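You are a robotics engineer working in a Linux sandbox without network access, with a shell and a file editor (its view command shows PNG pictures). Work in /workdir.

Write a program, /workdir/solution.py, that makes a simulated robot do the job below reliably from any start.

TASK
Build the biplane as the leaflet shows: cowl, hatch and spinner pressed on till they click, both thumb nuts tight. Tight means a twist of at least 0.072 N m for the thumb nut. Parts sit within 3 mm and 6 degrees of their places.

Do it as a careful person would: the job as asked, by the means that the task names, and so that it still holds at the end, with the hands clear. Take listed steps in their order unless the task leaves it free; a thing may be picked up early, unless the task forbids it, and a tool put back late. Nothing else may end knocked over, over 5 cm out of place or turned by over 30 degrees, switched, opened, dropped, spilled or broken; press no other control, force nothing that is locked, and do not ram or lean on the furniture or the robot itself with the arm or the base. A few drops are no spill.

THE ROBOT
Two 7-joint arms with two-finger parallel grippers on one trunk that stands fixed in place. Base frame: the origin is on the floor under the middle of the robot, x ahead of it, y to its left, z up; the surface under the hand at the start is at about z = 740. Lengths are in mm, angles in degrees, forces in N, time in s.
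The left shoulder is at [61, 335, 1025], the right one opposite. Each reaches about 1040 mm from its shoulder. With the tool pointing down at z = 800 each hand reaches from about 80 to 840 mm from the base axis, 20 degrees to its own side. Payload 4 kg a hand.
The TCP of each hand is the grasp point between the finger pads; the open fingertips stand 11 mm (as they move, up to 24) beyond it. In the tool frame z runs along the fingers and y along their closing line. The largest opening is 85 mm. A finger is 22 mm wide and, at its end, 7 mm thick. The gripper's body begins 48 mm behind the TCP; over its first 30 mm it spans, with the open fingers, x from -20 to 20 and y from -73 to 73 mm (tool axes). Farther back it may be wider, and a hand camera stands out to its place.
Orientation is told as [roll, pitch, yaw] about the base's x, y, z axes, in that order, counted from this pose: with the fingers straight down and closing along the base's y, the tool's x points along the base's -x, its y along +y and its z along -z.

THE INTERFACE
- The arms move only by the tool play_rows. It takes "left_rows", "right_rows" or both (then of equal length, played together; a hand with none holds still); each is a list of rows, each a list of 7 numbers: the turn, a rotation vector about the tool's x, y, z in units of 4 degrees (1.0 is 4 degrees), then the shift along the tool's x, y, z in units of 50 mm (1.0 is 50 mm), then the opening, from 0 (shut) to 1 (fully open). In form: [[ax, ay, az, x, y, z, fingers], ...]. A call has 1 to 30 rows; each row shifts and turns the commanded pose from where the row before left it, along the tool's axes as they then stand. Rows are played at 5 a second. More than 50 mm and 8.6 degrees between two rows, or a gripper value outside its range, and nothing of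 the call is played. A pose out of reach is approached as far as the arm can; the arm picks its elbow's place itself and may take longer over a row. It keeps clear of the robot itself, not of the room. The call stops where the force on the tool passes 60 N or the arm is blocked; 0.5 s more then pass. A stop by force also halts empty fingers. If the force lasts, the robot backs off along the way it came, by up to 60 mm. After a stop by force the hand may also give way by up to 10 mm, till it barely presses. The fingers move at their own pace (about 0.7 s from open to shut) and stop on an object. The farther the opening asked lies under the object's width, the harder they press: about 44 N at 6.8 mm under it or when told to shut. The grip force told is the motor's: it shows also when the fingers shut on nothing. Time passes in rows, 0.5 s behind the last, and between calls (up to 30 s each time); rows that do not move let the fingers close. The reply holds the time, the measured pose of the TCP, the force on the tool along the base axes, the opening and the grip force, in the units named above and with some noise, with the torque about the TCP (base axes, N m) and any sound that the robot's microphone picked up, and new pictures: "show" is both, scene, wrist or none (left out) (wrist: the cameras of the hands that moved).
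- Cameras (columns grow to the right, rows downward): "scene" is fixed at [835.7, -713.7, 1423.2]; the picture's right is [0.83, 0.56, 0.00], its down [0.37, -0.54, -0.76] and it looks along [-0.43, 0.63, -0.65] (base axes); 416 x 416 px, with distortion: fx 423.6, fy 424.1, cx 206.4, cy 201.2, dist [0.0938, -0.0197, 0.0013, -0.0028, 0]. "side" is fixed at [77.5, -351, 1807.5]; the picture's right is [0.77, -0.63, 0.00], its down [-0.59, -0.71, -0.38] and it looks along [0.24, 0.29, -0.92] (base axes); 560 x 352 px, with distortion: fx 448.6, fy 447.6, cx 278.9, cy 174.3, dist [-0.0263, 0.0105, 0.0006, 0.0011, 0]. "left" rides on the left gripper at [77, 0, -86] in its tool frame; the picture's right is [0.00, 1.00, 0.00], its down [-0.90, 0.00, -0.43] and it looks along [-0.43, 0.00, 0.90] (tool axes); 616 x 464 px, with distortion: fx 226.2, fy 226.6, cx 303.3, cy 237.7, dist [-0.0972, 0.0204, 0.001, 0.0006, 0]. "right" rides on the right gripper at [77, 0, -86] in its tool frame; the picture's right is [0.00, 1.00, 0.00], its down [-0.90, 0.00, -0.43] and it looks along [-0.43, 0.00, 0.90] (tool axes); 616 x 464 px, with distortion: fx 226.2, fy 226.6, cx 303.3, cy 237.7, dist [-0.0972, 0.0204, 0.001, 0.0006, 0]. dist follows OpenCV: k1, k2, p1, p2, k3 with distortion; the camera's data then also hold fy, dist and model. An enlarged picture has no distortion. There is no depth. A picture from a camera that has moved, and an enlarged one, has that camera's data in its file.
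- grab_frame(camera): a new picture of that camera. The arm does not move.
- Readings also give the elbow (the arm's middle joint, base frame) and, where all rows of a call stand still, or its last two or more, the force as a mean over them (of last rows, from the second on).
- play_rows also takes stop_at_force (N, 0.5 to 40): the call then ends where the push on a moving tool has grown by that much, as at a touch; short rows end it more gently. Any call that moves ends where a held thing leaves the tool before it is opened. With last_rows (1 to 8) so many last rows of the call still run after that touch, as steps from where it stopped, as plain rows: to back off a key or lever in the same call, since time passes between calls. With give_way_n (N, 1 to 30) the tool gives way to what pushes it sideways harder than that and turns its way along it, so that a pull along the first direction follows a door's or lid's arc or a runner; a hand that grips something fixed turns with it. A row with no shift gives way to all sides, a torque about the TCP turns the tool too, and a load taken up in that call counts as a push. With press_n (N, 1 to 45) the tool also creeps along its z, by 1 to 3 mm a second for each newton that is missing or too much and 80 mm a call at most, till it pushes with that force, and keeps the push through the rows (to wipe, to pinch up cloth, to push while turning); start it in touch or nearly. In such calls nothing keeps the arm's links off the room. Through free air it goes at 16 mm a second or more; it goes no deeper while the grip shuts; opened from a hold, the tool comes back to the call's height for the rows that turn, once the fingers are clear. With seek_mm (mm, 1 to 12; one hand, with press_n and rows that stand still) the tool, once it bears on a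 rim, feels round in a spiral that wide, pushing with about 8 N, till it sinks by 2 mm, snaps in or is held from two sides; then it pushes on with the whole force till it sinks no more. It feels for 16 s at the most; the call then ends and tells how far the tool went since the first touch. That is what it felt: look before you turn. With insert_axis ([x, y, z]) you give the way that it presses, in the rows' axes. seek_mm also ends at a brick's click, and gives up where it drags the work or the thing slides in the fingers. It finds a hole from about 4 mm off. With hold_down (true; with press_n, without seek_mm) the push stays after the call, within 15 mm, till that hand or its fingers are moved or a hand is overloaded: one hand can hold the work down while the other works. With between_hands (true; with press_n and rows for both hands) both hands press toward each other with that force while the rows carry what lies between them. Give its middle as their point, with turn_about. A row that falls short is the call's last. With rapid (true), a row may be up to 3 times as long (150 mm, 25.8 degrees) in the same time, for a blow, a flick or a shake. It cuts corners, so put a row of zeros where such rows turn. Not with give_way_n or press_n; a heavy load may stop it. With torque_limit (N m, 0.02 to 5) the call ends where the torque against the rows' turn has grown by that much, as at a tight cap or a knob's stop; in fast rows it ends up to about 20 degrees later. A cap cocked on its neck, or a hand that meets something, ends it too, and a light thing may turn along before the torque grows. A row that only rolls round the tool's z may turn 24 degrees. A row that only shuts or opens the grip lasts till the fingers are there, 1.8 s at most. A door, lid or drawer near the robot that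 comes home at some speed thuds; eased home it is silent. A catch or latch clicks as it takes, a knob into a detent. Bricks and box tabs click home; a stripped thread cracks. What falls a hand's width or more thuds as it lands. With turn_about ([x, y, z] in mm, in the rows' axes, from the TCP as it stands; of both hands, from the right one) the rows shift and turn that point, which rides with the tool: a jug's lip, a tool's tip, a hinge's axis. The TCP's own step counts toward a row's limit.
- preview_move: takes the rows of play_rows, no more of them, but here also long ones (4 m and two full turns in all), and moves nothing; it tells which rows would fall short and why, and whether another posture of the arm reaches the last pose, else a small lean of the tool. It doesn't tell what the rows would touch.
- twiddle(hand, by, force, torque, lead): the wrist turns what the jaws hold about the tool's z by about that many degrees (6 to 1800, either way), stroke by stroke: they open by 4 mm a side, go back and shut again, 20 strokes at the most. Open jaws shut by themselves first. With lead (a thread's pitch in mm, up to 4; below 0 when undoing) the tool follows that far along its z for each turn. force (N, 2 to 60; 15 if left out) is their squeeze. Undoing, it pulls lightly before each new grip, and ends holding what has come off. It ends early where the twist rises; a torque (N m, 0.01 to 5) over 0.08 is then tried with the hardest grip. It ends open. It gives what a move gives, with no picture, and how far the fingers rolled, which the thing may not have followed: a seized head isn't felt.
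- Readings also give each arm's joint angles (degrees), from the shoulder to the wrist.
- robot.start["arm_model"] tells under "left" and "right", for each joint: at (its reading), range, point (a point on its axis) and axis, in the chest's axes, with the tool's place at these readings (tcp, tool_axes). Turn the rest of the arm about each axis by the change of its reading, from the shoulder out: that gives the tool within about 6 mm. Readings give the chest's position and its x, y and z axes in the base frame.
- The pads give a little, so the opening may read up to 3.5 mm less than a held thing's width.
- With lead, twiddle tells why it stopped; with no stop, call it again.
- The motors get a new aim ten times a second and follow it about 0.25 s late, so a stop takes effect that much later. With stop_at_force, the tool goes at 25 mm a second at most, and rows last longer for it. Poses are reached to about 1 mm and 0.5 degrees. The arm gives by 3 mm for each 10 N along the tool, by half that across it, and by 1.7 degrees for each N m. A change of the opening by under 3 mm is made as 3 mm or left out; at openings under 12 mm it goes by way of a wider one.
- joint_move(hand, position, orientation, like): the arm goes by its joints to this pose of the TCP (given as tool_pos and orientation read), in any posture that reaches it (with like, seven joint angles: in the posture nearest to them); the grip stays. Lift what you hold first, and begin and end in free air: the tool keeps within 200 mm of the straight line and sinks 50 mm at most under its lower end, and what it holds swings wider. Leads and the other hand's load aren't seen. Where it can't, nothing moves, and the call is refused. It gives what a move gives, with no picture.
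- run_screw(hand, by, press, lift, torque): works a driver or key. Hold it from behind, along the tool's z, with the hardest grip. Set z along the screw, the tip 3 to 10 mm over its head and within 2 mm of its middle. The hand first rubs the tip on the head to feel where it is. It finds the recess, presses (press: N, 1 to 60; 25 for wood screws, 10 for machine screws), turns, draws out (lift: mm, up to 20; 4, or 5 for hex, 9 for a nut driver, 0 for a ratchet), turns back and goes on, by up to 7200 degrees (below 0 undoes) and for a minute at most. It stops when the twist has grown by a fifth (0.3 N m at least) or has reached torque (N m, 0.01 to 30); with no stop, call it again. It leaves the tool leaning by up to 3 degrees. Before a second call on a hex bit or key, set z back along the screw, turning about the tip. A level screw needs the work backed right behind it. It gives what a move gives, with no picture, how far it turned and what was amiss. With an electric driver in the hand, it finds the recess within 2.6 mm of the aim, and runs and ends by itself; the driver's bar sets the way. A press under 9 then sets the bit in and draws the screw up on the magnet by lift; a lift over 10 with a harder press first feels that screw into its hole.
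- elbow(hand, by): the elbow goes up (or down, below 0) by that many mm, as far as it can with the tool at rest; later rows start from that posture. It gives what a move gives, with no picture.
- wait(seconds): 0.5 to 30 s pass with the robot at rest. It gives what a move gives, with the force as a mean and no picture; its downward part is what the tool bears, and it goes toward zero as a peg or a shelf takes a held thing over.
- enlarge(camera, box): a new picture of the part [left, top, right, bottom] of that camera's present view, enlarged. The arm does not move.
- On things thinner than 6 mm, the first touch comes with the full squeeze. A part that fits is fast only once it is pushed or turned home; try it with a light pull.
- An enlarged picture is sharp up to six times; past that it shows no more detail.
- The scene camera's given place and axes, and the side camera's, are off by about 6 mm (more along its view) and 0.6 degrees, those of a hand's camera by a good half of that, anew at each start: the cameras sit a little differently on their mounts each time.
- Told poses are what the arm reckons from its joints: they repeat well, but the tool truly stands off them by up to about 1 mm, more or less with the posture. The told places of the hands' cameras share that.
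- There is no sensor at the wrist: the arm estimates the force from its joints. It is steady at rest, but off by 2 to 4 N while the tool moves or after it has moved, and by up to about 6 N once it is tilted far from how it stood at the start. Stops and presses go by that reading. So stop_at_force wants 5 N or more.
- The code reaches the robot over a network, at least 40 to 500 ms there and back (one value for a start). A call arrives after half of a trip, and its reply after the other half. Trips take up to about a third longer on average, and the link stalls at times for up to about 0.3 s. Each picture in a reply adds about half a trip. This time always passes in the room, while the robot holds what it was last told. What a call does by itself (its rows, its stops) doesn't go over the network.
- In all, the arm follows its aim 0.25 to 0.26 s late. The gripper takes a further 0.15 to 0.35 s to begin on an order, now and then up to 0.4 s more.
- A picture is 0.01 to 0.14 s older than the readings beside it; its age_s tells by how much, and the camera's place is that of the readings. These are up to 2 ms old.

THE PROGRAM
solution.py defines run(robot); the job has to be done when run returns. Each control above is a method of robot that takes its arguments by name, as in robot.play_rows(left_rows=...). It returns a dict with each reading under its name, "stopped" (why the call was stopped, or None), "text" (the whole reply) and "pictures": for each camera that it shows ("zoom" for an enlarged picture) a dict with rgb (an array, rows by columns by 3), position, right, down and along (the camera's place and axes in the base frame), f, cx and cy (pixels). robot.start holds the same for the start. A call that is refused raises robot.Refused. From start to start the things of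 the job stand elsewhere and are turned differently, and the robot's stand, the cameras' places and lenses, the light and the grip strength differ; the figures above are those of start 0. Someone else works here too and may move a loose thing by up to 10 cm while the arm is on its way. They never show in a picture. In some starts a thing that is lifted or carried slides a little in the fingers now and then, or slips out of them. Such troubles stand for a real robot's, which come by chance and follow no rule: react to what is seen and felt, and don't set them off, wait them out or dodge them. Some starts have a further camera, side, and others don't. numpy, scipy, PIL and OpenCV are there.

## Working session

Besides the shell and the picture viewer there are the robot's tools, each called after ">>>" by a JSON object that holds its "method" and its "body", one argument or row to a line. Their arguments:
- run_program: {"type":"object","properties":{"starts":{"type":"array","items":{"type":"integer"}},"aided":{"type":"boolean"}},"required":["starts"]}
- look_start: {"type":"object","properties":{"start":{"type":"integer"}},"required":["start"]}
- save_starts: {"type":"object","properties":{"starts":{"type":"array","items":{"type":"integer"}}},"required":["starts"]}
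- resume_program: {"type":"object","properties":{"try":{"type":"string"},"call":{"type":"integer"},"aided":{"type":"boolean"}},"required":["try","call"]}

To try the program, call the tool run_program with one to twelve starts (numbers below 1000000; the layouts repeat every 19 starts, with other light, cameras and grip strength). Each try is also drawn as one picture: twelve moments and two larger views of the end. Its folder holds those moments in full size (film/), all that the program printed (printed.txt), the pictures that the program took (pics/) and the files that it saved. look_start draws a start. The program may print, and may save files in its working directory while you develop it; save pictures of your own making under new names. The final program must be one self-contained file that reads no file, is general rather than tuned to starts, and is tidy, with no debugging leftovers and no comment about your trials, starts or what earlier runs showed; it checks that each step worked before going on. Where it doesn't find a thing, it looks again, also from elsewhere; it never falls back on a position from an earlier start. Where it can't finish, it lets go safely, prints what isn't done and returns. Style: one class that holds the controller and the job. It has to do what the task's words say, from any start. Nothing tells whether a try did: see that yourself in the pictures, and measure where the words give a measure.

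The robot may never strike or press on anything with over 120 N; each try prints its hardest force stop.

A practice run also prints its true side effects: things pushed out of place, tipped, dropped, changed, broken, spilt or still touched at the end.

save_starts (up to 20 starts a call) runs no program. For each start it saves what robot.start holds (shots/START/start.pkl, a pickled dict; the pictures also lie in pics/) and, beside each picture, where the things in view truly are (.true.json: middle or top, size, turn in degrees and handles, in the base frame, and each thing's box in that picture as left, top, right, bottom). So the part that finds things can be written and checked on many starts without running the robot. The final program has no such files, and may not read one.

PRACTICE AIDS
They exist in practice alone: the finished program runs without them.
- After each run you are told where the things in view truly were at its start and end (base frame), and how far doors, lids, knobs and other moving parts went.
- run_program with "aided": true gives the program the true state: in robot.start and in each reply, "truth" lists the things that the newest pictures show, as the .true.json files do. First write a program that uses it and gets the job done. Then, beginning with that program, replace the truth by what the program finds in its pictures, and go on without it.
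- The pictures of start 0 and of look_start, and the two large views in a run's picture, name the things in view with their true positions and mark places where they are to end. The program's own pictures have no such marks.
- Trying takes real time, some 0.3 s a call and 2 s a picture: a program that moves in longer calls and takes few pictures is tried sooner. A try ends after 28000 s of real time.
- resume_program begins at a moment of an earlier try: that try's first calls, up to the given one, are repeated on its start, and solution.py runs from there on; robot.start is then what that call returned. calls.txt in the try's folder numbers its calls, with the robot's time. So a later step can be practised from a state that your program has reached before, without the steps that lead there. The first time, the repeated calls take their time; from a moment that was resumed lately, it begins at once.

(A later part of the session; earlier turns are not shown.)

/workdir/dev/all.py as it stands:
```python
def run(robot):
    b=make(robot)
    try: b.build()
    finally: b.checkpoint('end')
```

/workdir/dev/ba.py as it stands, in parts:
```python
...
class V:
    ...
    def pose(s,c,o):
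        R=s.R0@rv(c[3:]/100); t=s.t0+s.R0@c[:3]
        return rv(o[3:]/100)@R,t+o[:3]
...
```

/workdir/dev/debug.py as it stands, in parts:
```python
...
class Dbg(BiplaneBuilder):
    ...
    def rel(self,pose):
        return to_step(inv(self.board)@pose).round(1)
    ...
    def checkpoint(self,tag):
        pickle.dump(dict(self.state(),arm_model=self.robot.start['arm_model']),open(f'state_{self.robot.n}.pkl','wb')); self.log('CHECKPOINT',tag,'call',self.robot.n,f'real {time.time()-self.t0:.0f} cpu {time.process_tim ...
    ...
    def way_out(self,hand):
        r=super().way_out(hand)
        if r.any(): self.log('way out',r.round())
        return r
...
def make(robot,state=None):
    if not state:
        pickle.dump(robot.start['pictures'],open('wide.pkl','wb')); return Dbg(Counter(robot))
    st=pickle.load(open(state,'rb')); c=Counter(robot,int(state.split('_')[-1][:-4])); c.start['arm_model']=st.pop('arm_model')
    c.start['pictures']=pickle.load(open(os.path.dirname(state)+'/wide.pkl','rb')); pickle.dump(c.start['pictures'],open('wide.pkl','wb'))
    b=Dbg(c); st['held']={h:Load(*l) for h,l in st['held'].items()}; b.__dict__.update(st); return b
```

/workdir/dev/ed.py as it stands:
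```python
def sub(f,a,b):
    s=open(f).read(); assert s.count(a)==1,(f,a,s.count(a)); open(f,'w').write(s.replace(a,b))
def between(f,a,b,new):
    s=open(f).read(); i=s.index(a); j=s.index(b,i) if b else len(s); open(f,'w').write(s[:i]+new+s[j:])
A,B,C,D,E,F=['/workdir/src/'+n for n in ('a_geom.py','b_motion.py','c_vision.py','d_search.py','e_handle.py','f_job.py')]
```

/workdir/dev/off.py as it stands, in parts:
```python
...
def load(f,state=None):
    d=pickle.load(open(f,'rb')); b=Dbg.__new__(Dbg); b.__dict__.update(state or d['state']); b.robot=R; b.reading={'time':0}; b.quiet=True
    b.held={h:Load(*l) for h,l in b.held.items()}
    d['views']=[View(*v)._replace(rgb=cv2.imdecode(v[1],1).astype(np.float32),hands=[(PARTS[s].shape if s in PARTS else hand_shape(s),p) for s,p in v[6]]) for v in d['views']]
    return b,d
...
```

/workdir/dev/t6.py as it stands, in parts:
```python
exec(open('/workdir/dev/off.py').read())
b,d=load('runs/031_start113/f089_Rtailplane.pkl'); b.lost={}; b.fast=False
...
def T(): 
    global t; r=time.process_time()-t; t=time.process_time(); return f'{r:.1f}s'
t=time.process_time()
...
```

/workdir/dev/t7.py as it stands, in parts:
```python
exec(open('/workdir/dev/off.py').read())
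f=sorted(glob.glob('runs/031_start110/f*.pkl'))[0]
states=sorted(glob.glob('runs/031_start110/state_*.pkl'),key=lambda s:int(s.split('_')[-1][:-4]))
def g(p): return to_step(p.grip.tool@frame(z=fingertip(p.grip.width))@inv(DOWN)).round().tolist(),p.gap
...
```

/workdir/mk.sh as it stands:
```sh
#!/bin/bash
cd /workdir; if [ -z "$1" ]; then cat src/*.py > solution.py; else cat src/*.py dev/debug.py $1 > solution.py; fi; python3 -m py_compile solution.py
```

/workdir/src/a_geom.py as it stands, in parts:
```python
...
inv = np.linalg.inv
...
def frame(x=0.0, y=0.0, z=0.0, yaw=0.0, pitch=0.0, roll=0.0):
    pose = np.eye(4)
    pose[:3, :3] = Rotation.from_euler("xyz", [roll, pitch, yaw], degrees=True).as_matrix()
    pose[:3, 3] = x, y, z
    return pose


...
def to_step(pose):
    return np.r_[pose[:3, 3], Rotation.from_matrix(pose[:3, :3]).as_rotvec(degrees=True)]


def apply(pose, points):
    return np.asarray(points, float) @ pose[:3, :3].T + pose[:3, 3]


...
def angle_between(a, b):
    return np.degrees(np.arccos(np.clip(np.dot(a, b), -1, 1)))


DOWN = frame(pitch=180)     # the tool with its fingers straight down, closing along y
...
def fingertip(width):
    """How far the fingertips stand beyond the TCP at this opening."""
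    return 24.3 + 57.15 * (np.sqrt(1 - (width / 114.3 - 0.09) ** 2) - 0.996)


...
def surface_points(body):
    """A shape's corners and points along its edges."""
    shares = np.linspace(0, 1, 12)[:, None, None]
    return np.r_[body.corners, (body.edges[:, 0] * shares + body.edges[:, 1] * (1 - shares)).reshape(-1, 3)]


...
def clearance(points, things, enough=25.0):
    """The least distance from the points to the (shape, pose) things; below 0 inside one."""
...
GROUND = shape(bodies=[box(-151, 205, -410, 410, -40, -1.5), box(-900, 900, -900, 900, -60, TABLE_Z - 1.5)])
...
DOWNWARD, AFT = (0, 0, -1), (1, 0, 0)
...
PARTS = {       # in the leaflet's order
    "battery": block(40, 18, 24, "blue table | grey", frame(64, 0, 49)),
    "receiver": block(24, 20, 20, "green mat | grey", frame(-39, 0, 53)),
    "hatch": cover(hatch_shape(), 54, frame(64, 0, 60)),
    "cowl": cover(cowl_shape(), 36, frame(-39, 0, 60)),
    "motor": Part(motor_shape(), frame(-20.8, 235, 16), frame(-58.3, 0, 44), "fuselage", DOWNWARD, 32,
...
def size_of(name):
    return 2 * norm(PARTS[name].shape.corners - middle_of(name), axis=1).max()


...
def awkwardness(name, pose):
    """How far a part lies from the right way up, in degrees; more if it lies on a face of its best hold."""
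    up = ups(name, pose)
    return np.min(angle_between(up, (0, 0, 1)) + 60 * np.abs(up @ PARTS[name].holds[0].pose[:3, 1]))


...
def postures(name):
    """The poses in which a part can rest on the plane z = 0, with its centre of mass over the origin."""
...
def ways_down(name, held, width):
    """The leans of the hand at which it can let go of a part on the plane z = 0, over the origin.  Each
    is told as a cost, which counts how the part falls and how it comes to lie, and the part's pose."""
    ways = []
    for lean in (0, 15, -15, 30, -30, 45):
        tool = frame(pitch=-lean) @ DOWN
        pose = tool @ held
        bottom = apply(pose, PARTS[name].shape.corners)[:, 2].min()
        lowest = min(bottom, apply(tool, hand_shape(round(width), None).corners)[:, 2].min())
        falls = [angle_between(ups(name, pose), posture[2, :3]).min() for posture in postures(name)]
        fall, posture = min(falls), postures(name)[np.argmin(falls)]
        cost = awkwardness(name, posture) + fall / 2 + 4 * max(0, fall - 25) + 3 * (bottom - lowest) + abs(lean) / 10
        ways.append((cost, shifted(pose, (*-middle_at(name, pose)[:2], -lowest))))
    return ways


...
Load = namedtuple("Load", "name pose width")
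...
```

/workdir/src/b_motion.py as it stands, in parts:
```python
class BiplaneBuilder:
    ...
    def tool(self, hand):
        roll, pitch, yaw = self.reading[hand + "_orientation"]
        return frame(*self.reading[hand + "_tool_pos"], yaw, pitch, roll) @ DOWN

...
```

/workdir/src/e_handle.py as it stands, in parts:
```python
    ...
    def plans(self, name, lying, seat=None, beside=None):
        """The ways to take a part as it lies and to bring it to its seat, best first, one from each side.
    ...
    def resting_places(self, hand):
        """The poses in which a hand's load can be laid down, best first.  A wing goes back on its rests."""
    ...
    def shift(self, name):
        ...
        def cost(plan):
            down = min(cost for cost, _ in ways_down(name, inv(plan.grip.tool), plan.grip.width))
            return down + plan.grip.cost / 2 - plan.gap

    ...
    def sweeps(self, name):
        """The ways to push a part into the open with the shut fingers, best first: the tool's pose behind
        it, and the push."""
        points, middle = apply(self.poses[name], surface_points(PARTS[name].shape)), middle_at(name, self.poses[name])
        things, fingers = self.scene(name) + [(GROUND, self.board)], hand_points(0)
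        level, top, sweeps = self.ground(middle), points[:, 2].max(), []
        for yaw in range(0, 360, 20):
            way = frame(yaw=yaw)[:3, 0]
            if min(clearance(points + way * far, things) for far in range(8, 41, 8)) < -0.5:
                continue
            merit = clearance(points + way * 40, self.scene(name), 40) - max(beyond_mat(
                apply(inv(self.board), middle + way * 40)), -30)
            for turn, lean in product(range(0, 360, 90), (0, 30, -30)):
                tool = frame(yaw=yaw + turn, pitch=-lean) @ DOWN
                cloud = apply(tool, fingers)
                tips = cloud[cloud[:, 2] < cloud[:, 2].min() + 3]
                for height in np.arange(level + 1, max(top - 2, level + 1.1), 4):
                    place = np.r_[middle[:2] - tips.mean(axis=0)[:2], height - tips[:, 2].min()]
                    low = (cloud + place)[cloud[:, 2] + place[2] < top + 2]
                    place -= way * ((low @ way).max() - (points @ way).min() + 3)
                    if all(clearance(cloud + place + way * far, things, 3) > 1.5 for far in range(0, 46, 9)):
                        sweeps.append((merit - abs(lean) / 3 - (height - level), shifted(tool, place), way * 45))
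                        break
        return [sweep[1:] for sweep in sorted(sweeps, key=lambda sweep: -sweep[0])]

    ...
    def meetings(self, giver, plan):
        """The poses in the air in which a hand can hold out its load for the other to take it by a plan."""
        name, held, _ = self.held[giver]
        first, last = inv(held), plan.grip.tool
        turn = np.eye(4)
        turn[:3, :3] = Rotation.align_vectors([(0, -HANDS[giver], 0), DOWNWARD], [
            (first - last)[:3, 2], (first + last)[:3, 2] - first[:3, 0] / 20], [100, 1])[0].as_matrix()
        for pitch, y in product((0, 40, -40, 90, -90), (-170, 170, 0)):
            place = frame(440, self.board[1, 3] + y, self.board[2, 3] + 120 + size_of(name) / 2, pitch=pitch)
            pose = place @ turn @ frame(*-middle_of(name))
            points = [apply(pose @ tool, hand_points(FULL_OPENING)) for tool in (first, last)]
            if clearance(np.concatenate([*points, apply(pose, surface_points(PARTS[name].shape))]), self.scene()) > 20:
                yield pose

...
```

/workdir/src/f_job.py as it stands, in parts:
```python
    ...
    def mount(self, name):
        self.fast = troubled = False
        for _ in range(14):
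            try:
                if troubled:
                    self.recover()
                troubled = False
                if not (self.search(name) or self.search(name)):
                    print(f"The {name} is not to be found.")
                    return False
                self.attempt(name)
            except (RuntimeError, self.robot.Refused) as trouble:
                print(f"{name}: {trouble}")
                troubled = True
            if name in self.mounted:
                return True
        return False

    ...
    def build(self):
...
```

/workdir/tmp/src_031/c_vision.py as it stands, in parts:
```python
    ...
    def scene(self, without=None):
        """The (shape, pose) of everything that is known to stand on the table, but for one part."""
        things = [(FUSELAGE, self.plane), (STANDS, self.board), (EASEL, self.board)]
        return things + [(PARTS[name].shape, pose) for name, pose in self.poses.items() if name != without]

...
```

```bash
cd /workdir && python3 - <<'EOF'
exec(open('dev/ed.py').read())
sub(E,"self.board[2, 3] + 120 + size_of(name) / 2, pitch=pitch)","self.board[2, 3] + max(225, 120 + size_of(name) / 2), pitch=pitch)")
sub(E,"return down + plan.grip.cost / 2 - plan.gap","lean = angle_between((plan.pose @ plan.grip.tool)[:3, 2], DOWNWARD)\n            return down + plan.grip.cost / 2 + lean / 8 - plan.gap")
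sub(F,"self.fast = troubled = False","self.clicked = self.fast = troubled = False")
EOF
cat > dev/t8.py <<'EOF'
exec(open('/workdir/dev/off.py').read())
f=sorted(glob.glob('runs/031_start110/f*.pkl'))[0]
states=sorted(glob.glob('runs/031_start110/state_*.pkl'),key=lambda s:int(s.split('_')[-1][:-4]))
def g(p): return to_step(p.grip.tool@frame(z=fingertip(p.grip.width))@inv(DOWN)).round().tolist(),p.gap
def T():
    global t; r=time.process_time()-t; t=time.process_time(); return f'{r:.1f}s'
t=time.process_time()
def st(n):
    b,d=load(f,pickle.load(open(states[list(PARTS).index(n)],'rb'))); b.lost={}; b.fast=False; b.log=lambda *a:None; return b
# way_out and resting places for each part from its start
for n in PARTS:
    b=st(n)
    if n not in b.poses: continue
    p=next(b.plans(n,b.poses[n],b.plane@PARTS[n].seat)); del b.poses[n]; T()
    b.held={'right':Load(n,inv(p.grip.tool),p.grip.width)}; b.aim['right']=p.pose@p.grip.tool
    w=b.way_out('right').round(); t1=T()
    r=list(islice(b.resting_places('right'),2))
    print(n,'way',w,t1,[b.rel(x).round().tolist() for x in r],T())
# spinner against a chock
b=st('spinner')
for place in ((-50,70),(-50,30),(-80,50),(-22,52),(60,25),(0,0)):
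    lying=b.board@frame(*place,0,40)@min(postures('spinner'),key=lambda p:awkwardness('spinner',p)); b.poses['spinner']=lying
    d=next(b.plans('spinner',lying,b.plane@PARTS['spinner'].seat),None); s=next(b.plans('spinner',lying),None); T()
    sw=b.sweeps('spinner'); print(place,'direct',d and g(d),'any',s and g(s),len(sw),sw and (b.rel(sw[0][0]@DOWN).round(),sw[0][1].round()),T())
EOF
python3 dev/t8.py; python3 dev/t6.py | head -5
```

```text
receiver way [0. 0. 0.] 0.0s [[-80.0, -220.0, 0.0, 0.0, 0.0, -2.0], [-80.0, -220.0, 0.0, 0.0, 0.0, -32.0]] 0.5s
hatch way [0. 0. 0.] 0.3s [[-80.0, -220.0, 0.0, 0.0, 0.0, 20.0], [-80.0, -220.0, 0.0, 0.0, 0.0, -10.0]] 0.7s
cowl way [0. 0. 0.] 0.0s [[-80.0, -220.0, 0.0, 0.0, 0.0, 87.0], [-80.0, -220.0, 0.0, 0.0, 0.0, 57.0]] 0.6s
motor way [0. 0. 0.] 0.6s [[-60.0, -220.0, 17.0, -0.0, -15.0, -0.0], [-62.0, -230.0, 17.0, -4.0, -15.0, -30.0]] 0.7s
propeller way [-18.  -0.  -0.] 0.0s [[-76.0, -220.0, 7.0, 0.0, 0.0, -0.0], [-76.0, -222.0, 7.0, 0.0, 0.0, -30.0]] 0.5s
spinner way [-18.  -0.  -0.] 0.0s [[-71.0, -220.0, 8.0, 0.0, 0.0, -0.0], [-72.0, -225.0, 8.0, 0.0, 0.0, -30.0]] 0.6s
tailplane way [0. 0. 0.] 0.1s [[70.0, 305.0, 12.0, 0.0, 0.0, -0.0], [-95.0, -220.0, 0.0, 0.0, 0.0, -0.0]] 0.7s
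fin way [0. 0. 0.] 0.0s [[-69.0, -220.0, 14.0, -0.0, -45.0, -0.0], [-71.0, -225.0, 14.0, -12.0, -44.0, -28.0]] 0.6s
left wing way [0. 0. 0.] 0.2s [[159.0, 239.0, 12.0, 0.0, 0.0, -0.0], [-85.0, -276.0, 32.0, -15.0, -0.0, 0.0]] 0.7s
right wing way [0. 0. 0.] 0.2s [[79.0, -239.0, 12.0, 0.0, 0.0, -0.0], [-65.0, -184.0, 32.0, 15.0, -0.0, -0.0]] 0.7s
left strut way [0. 0. 0.] 0.0s [[-52.0, -220.0, 11.0, -0.0, -45.0, -0.0], [-56.0, -234.0, 11.0, -12.0, -44.0, -28.0]] 0.6s
right strut way [0. 0. 0.] 0.1s [[-52.0, -220.0, 11.0, -0.0, -45.0, -0.0], [-56.0, -234.0, 11.0, -12.0, -44.0, -28.0]] 0.5s
upper wing way [0. 0. 0.] 0.2s [[159.0, -240.0, 12.0, 0.0, 0.0, -0.0], [-84.0, -223.0, 41.0, -15.0, -4.0, 30.0]] 0.7s
left nut way [0. 0. 0.] 0.2s [[-80.0, -220.0, 0.0, 0.0, 0.0, 114.0], [-80.0, -220.0, 0.0, 0.0, 0.0, 84.0]] 0.6s
right nut way [0. 0. 0.] 0.2s [[-80.0, -220.0, 0.0, -0.0, -0.0, -174.0], [-80.0, -220.0, 0.0, 0.0, 0.0, 156.0]] 0.7s
(-50, 70) direct None any None 0 [] 2.9s
(-50, 30) direct None any None 0 [] 3.6s
(-80, 50) direct None any None 0 [] 2.9s
(-22, 52) direct None any None 0 [] 1.1s
(60, 25) direct None any None 0 [] 7.5s
(0, 0) direct None any None 0 [] 7.3s
tailplane direct [] 0.5s
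  taker ([15.0, 0.0, 1.0, 0.0, 0.0, 90.0], 16) [([15.0, -25.0, 4.0, -127.0, 127.0, 0.0], 16), ([15.0, -25.0, 4.0, 127.0, 127.0, -0.0], 16), ([15.0, -25.0, 2.0, 119.0, -119.0, 16.0], 16)] 1.6s
   meet [[0.0, 1.0, 0.0, 440.0, -36.0, 952.0], [0.0, -1.0, -0.0, 440.0, 6.0, 977.0]]
  taker ([15.0, 0.0, 1.0, -0.0, -0.0, -90.0], 16) [([15.0, -25.0, 4.0, -127.0, 127.0, 0.0], 16), ([15.0, -25.0, 4.0, 127.0, 127.0, -0.0], 16), ([15.0, -25.0, 2.0, 119.0, -119.0, 16.0], 16)] 1.8s
   meet [[0.0, 1.0, -0.0, 440.0, -206.0, 952.0], [-0.0, -1.0, -0.0, 440.0, -164.0, 977.0]]
```

```bash
cd /workdir && cat > /tmp/x.py <<'EOF'
src=open('/workdir/dev/t8.py').read().split('# way_out')[0]; exec(src)
b=st('spinner'); name='spinner'
lying=b.board@frame(-50,70,0,40)@min(postures('spinner'),key=lambda p:awkwardness('spinner',p)); b.poses['spinner']=lying
print(b.rel(lying), {n:b.rel(p)[:3].round().tolist() for n,p in b.poses.items()})
points=apply(lying,surface_points(PARTS[name].shape))
print(apply(inv(b.board),points).min(0),apply(inv(b.board),points).max(0))
things=b.scene(name)+[(GROUND,b.board)]
for i,t in enumerate(things): print(i,round(clearance(points,[t]),1),end='; ')
EOF
python3 /tmp/x.py
```

```text
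[-55.4  65.4   8.  -61.6 169.1   0. ] {'spinner': [-55.0, 65.0, 8.0], 'tailplane': [70.0, 305.0, 12.0], 'fin': [163.0, 179.0, 11.0], 'left wing': [159.0, 239.0, 12.0], 'right wing': [79.0, -239.0, 12.0], 'left strut': [97.0, 135.0, 8.0], 'right strut': [97.0, -135.0, 8.0], 'upper wing': [159.0, -240.0, 12.0], 'left nut': [-81.0, -327.0, 0.0], 'right nut': [10.0, -334.0, 0.0], 'battery': [65.0, 2.0, 50.0], 'receiver': [-37.0, 1.0, 54.0], 'hatch': [66.0, 2.0, 62.0], 'cowl': [-38.0, 1.0, 61.0], 'motor': [-57.0, 1.0, 45.0], 'propeller': [-85.0, 1.0, 43.0]}
[-60.56935607  59.3230181    0.        ] [-40.52282739  78.89477923  15.95400023]
0 -2.5; 1 25.0; 2 25.0; 3 25.0; 4 25.0; 5 25.0; 6 25.0; 7 25.0; 8 25.0; 9 25.0; 10 25.0; 11 25.0; 12 25.0; 13 25.0; 14 25.0; 15 25.0; 16 25.0; 17 25.0; 18 1.5; 
```

```bash
cd /workdir && python3 - <<'EOF'
exec(open('dev/ed.py').read())
sub(E,"if min(clearance(points + way * far, things) for far in range(8, 41, 8)) < -0.5:","if min(clearance(points + way * far, things) for far in range(8, 41, 8)) < clearance(points, things, 0) - 0.5:")
EOF
cat > /tmp/x.py <<'EOF'
src=open('/workdir/dev/t8.py').read().split('# way_out')[0]; exec(src)
for n,places in (('spinner',((-50,72),(-50,29),(-84,50),(-16,50),(60,25),(0,0),(120,0))),('left nut',((-50,72),(0,30),(0,0),(20,80),(170,25))),('receiver',((-50,75),(0,30),(0,0)))):
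  b=st(n)
  for place in places:
    lying=b.board@frame(*place,0,40)@min(postures(n),key=lambda p:awkwardness(n,p)); b.poses[n]=lying
    d=next(b.plans(n,lying,b.plane@PARTS[n].seat),None); s=next(b.plans(n,lying),None); T()
    sw=b.sweeps(n); print(n,place,round(clearance(apply(lying,surface_points(PARTS[n].shape)),b.scene(n)),1),'direct',d and g(d),'any',s and g(s),len(sw),sw and (b.rel(sw[0][0]@DOWN).round(),sw[0][1].round()),T())
EOF
python3 /tmp/x.py
```

```text
spinner (-50, 72) -0.9 direct None any None 5 (array([-30.,  73.,  37.,   0.,  -0.,  90.]), array([-45.,   0.,   0.])) 3.6s
spinner (-50, 29) 1.4 direct None any None 0 [] 3.4s
spinner (-84, 50) 2.8 direct None any None 0 [] 3.1s
spinner (-16, 50) -0.8 direct None any None 0 [] 3.5s
spinner (60, 25) 6.0 direct None any None 0 [] 7.4s
spinner (0, 0) 6.0 direct None any None 0 [] 7.3s
spinner (120, 0) 12.4 direct None any None 0 [] 6.3s
left nut (-50, 72) 0.3 direct None any None 0 [] 3.8s
left nut (0, 30) 9.0 direct None any None 0 [] 6.2s
left nut (0, 0) 9.0 direct None any None 0 [] 6.6s
left nut (20, 80) 11.1 direct None any None 0 [] 5.0s
left nut (170, 25) 4.4 direct None any ([-9.0, 0.0, 3.0, 0.0, -15.0, 0.0], 16) 0 [] 3.7s
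receiver (-50, 75) -1.5 direct None any ([12.0, 0.0, 11.0, 0.0, 30.0, 0.0], 10) 5 (array([-82.,  75.,  37.,   0.,  -0.,  90.]), array([45.,  0.,  0.])) 4.6s
receiver (0, 30) 2.2 direct None any None 0 [] 6.3s
receiver (0, 0) 2.2 direct None any None 0 [] 5.7s
```

```bash
cd /workdir && python3 - <<'EOF'
exec(open('dev/ed.py').read())
sub(E,"for turn, lean in product(range(0, 360, 90), (0, 30, -30)):","for turn, lean in product(range(0, 360, 90), (0, 30, -30, 45, 60)):")
EOF
python3 /tmp/x.py; ./mk.sh dev/all.py
```

```text
spinner (-50, 72) -0.9 direct None any None 5 (array([-30.,  73.,  37.,   0.,  -0.,  90.]), array([-45.,   0.,   0.])) 5.3s
spinner (-50, 29) 1.4 direct None any None 0 [] 5.2s
spinner (-84, 50) 2.8 direct None any None 0 [] 5.3s
spinner (-16, 50) -0.8 direct None any None 0 [] 5.2s
spinner (60, 25) 6.0 direct None any None 0 [] 11.8s
spinner (0, 0) 6.0 direct None any None 0 [] 11.6s
spinner (120, 0) 12.4 direct None any None 0 [] 10.0s
left nut (-50, 72) 0.3 direct None any None 0 [] 5.0s
left nut (0, 30) 9.0 direct None any None 0 [] 7.5s
left nut (0, 0) 9.0 direct None any None 0 [] 8.1s
left nut (20, 80) 11.1 direct None any None 0 [] 6.5s
left nut (170, 25) 4.4 direct None any ([-9.0, 0.0, 3.0, 0.0, -15.0, 0.0], 16) 0 [] 4.5s
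receiver (-50, 75) -1.5 direct None any ([12.0, 0.0, 11.0, 0.0, 30.0, 0.0], 10) 9 (array([-82.,  75.,  37.,   0.,  -0.,  90.]), array([45.,  0.,  0.])) 5.9s
receiver (0, 30) 2.2 direct None any None 0 [] 7.9s
receiver (0, 0) 2.2 direct None any None 0 [] 7.2s
```

```bash
cd /workdir && python3 - <<'EOF'
exec(open('dev/ed.py').read())
sub(E,"for turn, lean in product(range(0, 360, 90), (0, 30, -30, 45, 60)):\n                tool = frame(yaw=yaw + turn, pitch=-lean) @ DOWN","for turn, lean in product(range(0, 360, 90), (0, 30, -30, 55)):\n                tool = frame(yaw=yaw + turn, pitch=lean) @ DOWN")
sub(A,"    for lean in (0, 15, -15, 30, -30, 45):\n        tool = frame(pitch=-lean) @ DOWN","    for lean in (0, 15, -15, 30, -30, 45):\n        tool = frame(pitch=lean) @ DOWN")
EOF
python3 /tmp/x.py;  python3 dev/t6.py | tail -22
```

```text
spinner (-50, 72) -0.9 direct None any None 7 (array([-30.,  73.,  37.,   0.,  -0.,  90.]), array([-45.,   0.,   0.])) 3.9s
spinner (-50, 29) 1.4 direct None any None 0 [] 4.0s
spinner (-84, 50) 2.8 direct None any None 0 [] 3.8s
spinner (-16, 50) -0.8 direct None any None 0 [] 4.5s
spinner (60, 25) 6.0 direct None any None 0 [] 9.0s
spinner (0, 0) 6.0 direct None any None 0 [] 9.0s
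spinner (120, 0) 12.4 direct None any None 0 [] 8.3s
left nut (-50, 72) 0.3 direct None any None 0 [] 3.8s
left nut (0, 30) 9.0 direct None any None 0 [] 7.5s
left nut (0, 0) 9.0 direct None any None 0 [] 9.0s
left nut (20, 80) 11.1 direct None any None 0 [] 6.7s
left nut (170, 25) 4.4 direct None any ([-9.0, 0.0, 3.0, 0.0, -15.0, 0.0], 16) 0 [] 4.8s
receiver (-50, 75) -1.5 direct None any ([12.0, 0.0, 11.0, 0.0, 30.0, 0.0], 10) 7 (array([-82.,  75.,  37.,   0.,  -0.,  90.]), array([45.,  0.,  0.])) 5.8s
receiver (0, 30) 2.2 direct None any None 0 [] 7.0s
receiver (0, 0) 2.2 direct None any None 0 [] 5.9s
left nut awk 90 direct None 14 ([-1.0, 0.0, 2.0, 0.0, -45.0, 0.0], 16) lean 45 cost 16 -> awk 15 drop 1.9 2.9s
spinner awk 90 direct None 8 ([-9.0, 0.0, -5.0, 0.0, -30.0, 0.0], 16) lean 60 cost 9 -> awk 15 drop 0.0 0.7s
spinner awk 0 direct ([-12.0, -0.0, 6.0, -180.0, 0.0, 0.0], 16) 13 ([-12.0, 0.0, 6.0, 0.0, 180.0, 0.0], 16) lean 0 cost 0 -> awk 0 drop -0.0 2.5s
motor awk 90 direct None 31 ([-18.0, 0.0, -5.0, 0.0, -30.0, 0.0], 16) lean 60 cost 24 -> awk 0 drop 0.0 1.0s
motor awk 149 direct None 11 ([-19.0, -3.0, 0.0, -88.0, -24.0, 24.0], 16) lean 41 cost 102 -> awk 106 drop -0.0 0.1s
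motor awk 14 direct None 8 ([-23.0, 0.0, 6.0, 178.0, -0.0, 23.0], 16) lean 1 cost 15 -> awk 15 drop 0.0 0.5s
propeller awk 90 direct ([-10.0, 0.0, 9.0, -174.0, 0.0, 47.0], 16) 14 ([-10.0, 0.0, 9.0, -174.0, 0.0, 47.0], 16) lean 60 cost 17 -> awk 15 drop 2.7 1.3s
propeller awk 90 direct None 14 ([2.0, -0.0, -9.0, 47.0, -0.0, 174.0], 16) lean 60 cost 17 -> awk 15 drop 2.7 1.2s
propeller awk 0 direct ([-4.0, -0.0, 5.0, -180.0, 0.0, 0.0], 16) 14 ([-4.0, 0.0, 5.0, 0.0, 180.0, 0.0], 16) lean 0 cost 0 -> awk 0 drop 0.0 0.7s
cowl awk 0 direct ([0.0, 0.0, 2.0, 0.0, 0.0, 0.0], 16) 30 ([0.0, 0.0, 2.0, 0.0, 0.0, 0.0], 16) lean 0 cost 0 -> awk 0 drop 0.0 2.1s
cowl awk 180 direct None 30 ([-3.0, 0.0, 7.0, 156.0, -0.0, 90.0], 16) lean 60 cost 93 -> awk 90 drop 0.0 2.0s
cowl awk 90 direct None 15 ([2.0, 0.0, 3.0, 0.0, -45.0, 0.0], 16) lean 45 cost 11 -> awk 15 drop 0.0 1.3s
cowl awk 150 direct None 16 ([0.0, 3.0, 4.0, 24.0, -24.0, 88.0], 16) lean 60 cost 8 -> awk 0 drop 1.8 1.2s
hatch awk 0 direct ([0.0, 0.0, 2.0, 0.0, 0.0, 0.0], 16) 30 ([0.0, 0.0, 2.0, 0.0, 0.0, 0.0], 16) lean 0 cost 0 -> awk 0 drop 0.0 2.6s
hatch awk 180 direct None 29 ([1.0, -0.0, 6.0, -166.0, 0.0, 69.0], 16) lean 49 cost 95 -> awk 90 drop 0.0 0.7s
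hatch awk 150 direct None 16 ([0.0, 3.0, 4.0, 24.0, -24.0, 88.0], 16) lean 60 cost 8 -> awk 0 drop 1.8 1.2s
hatch awk 90 direct ([2.0, 0.0, 8.0, 0.0, 30.0, 0.0], 16) 15 ([-2.0, 0.0, 3.0, 47.0, -0.0, 174.0], 16) lean 60 cost 9 -> awk 15 drop 0.0 0.6s
battery awk 151 direct None 30 ([0.0, 2.0, 5.0, -24.0, -24.0, -88.0], 16) lean 61 cost 4 -> awk 0 drop 0.3 6.1s
battery awk 180 direct None 30 ([-3.0, 0.0, 14.0, 156.0, -0.0, 90.0], 16) lean 60 cost 94 -> awk 90 drop 0.0 2.3s
battery awk 0 direct ([0.0, 0.0, 15.0, 0.0, 0.0, 0.0], 16) 30 ([0.0, 0.0, 3.0, 0.0, 0.0, 0.0], 16) lean 0 cost 0 -> awk 0 drop 0.0 2.2s
battery awk 87 direct ([0.0, 0.0, 17.0, 0.0, 0.0, 0.0], 10) 34 ([0.0, 0.0, 17.0, 0.0, 0.0, 0.0], 10) lean 45 cost 0 -> awk 0 drop 0.0 7.1s
battery awk 91 direct ([-6.0, 0.0, 21.0, 47.0, -0.0, 174.0], 16) 31 ([-5.0, 0.0, 4.0, 47.0, -0.0, 174.0], 16) lean 61 cost 7 -> awk 0 drop 1.3 3.5s
```

```bash
cd /workdir && cat > dev/all.py <<'EOF'
def run(robot):
    print(os.getcwd())
    b=make(robot)
    try: b.build()
    finally: b.checkpoint('end')
EOF
./mk.sh dev/all.py; nproc
```

```text
2
```

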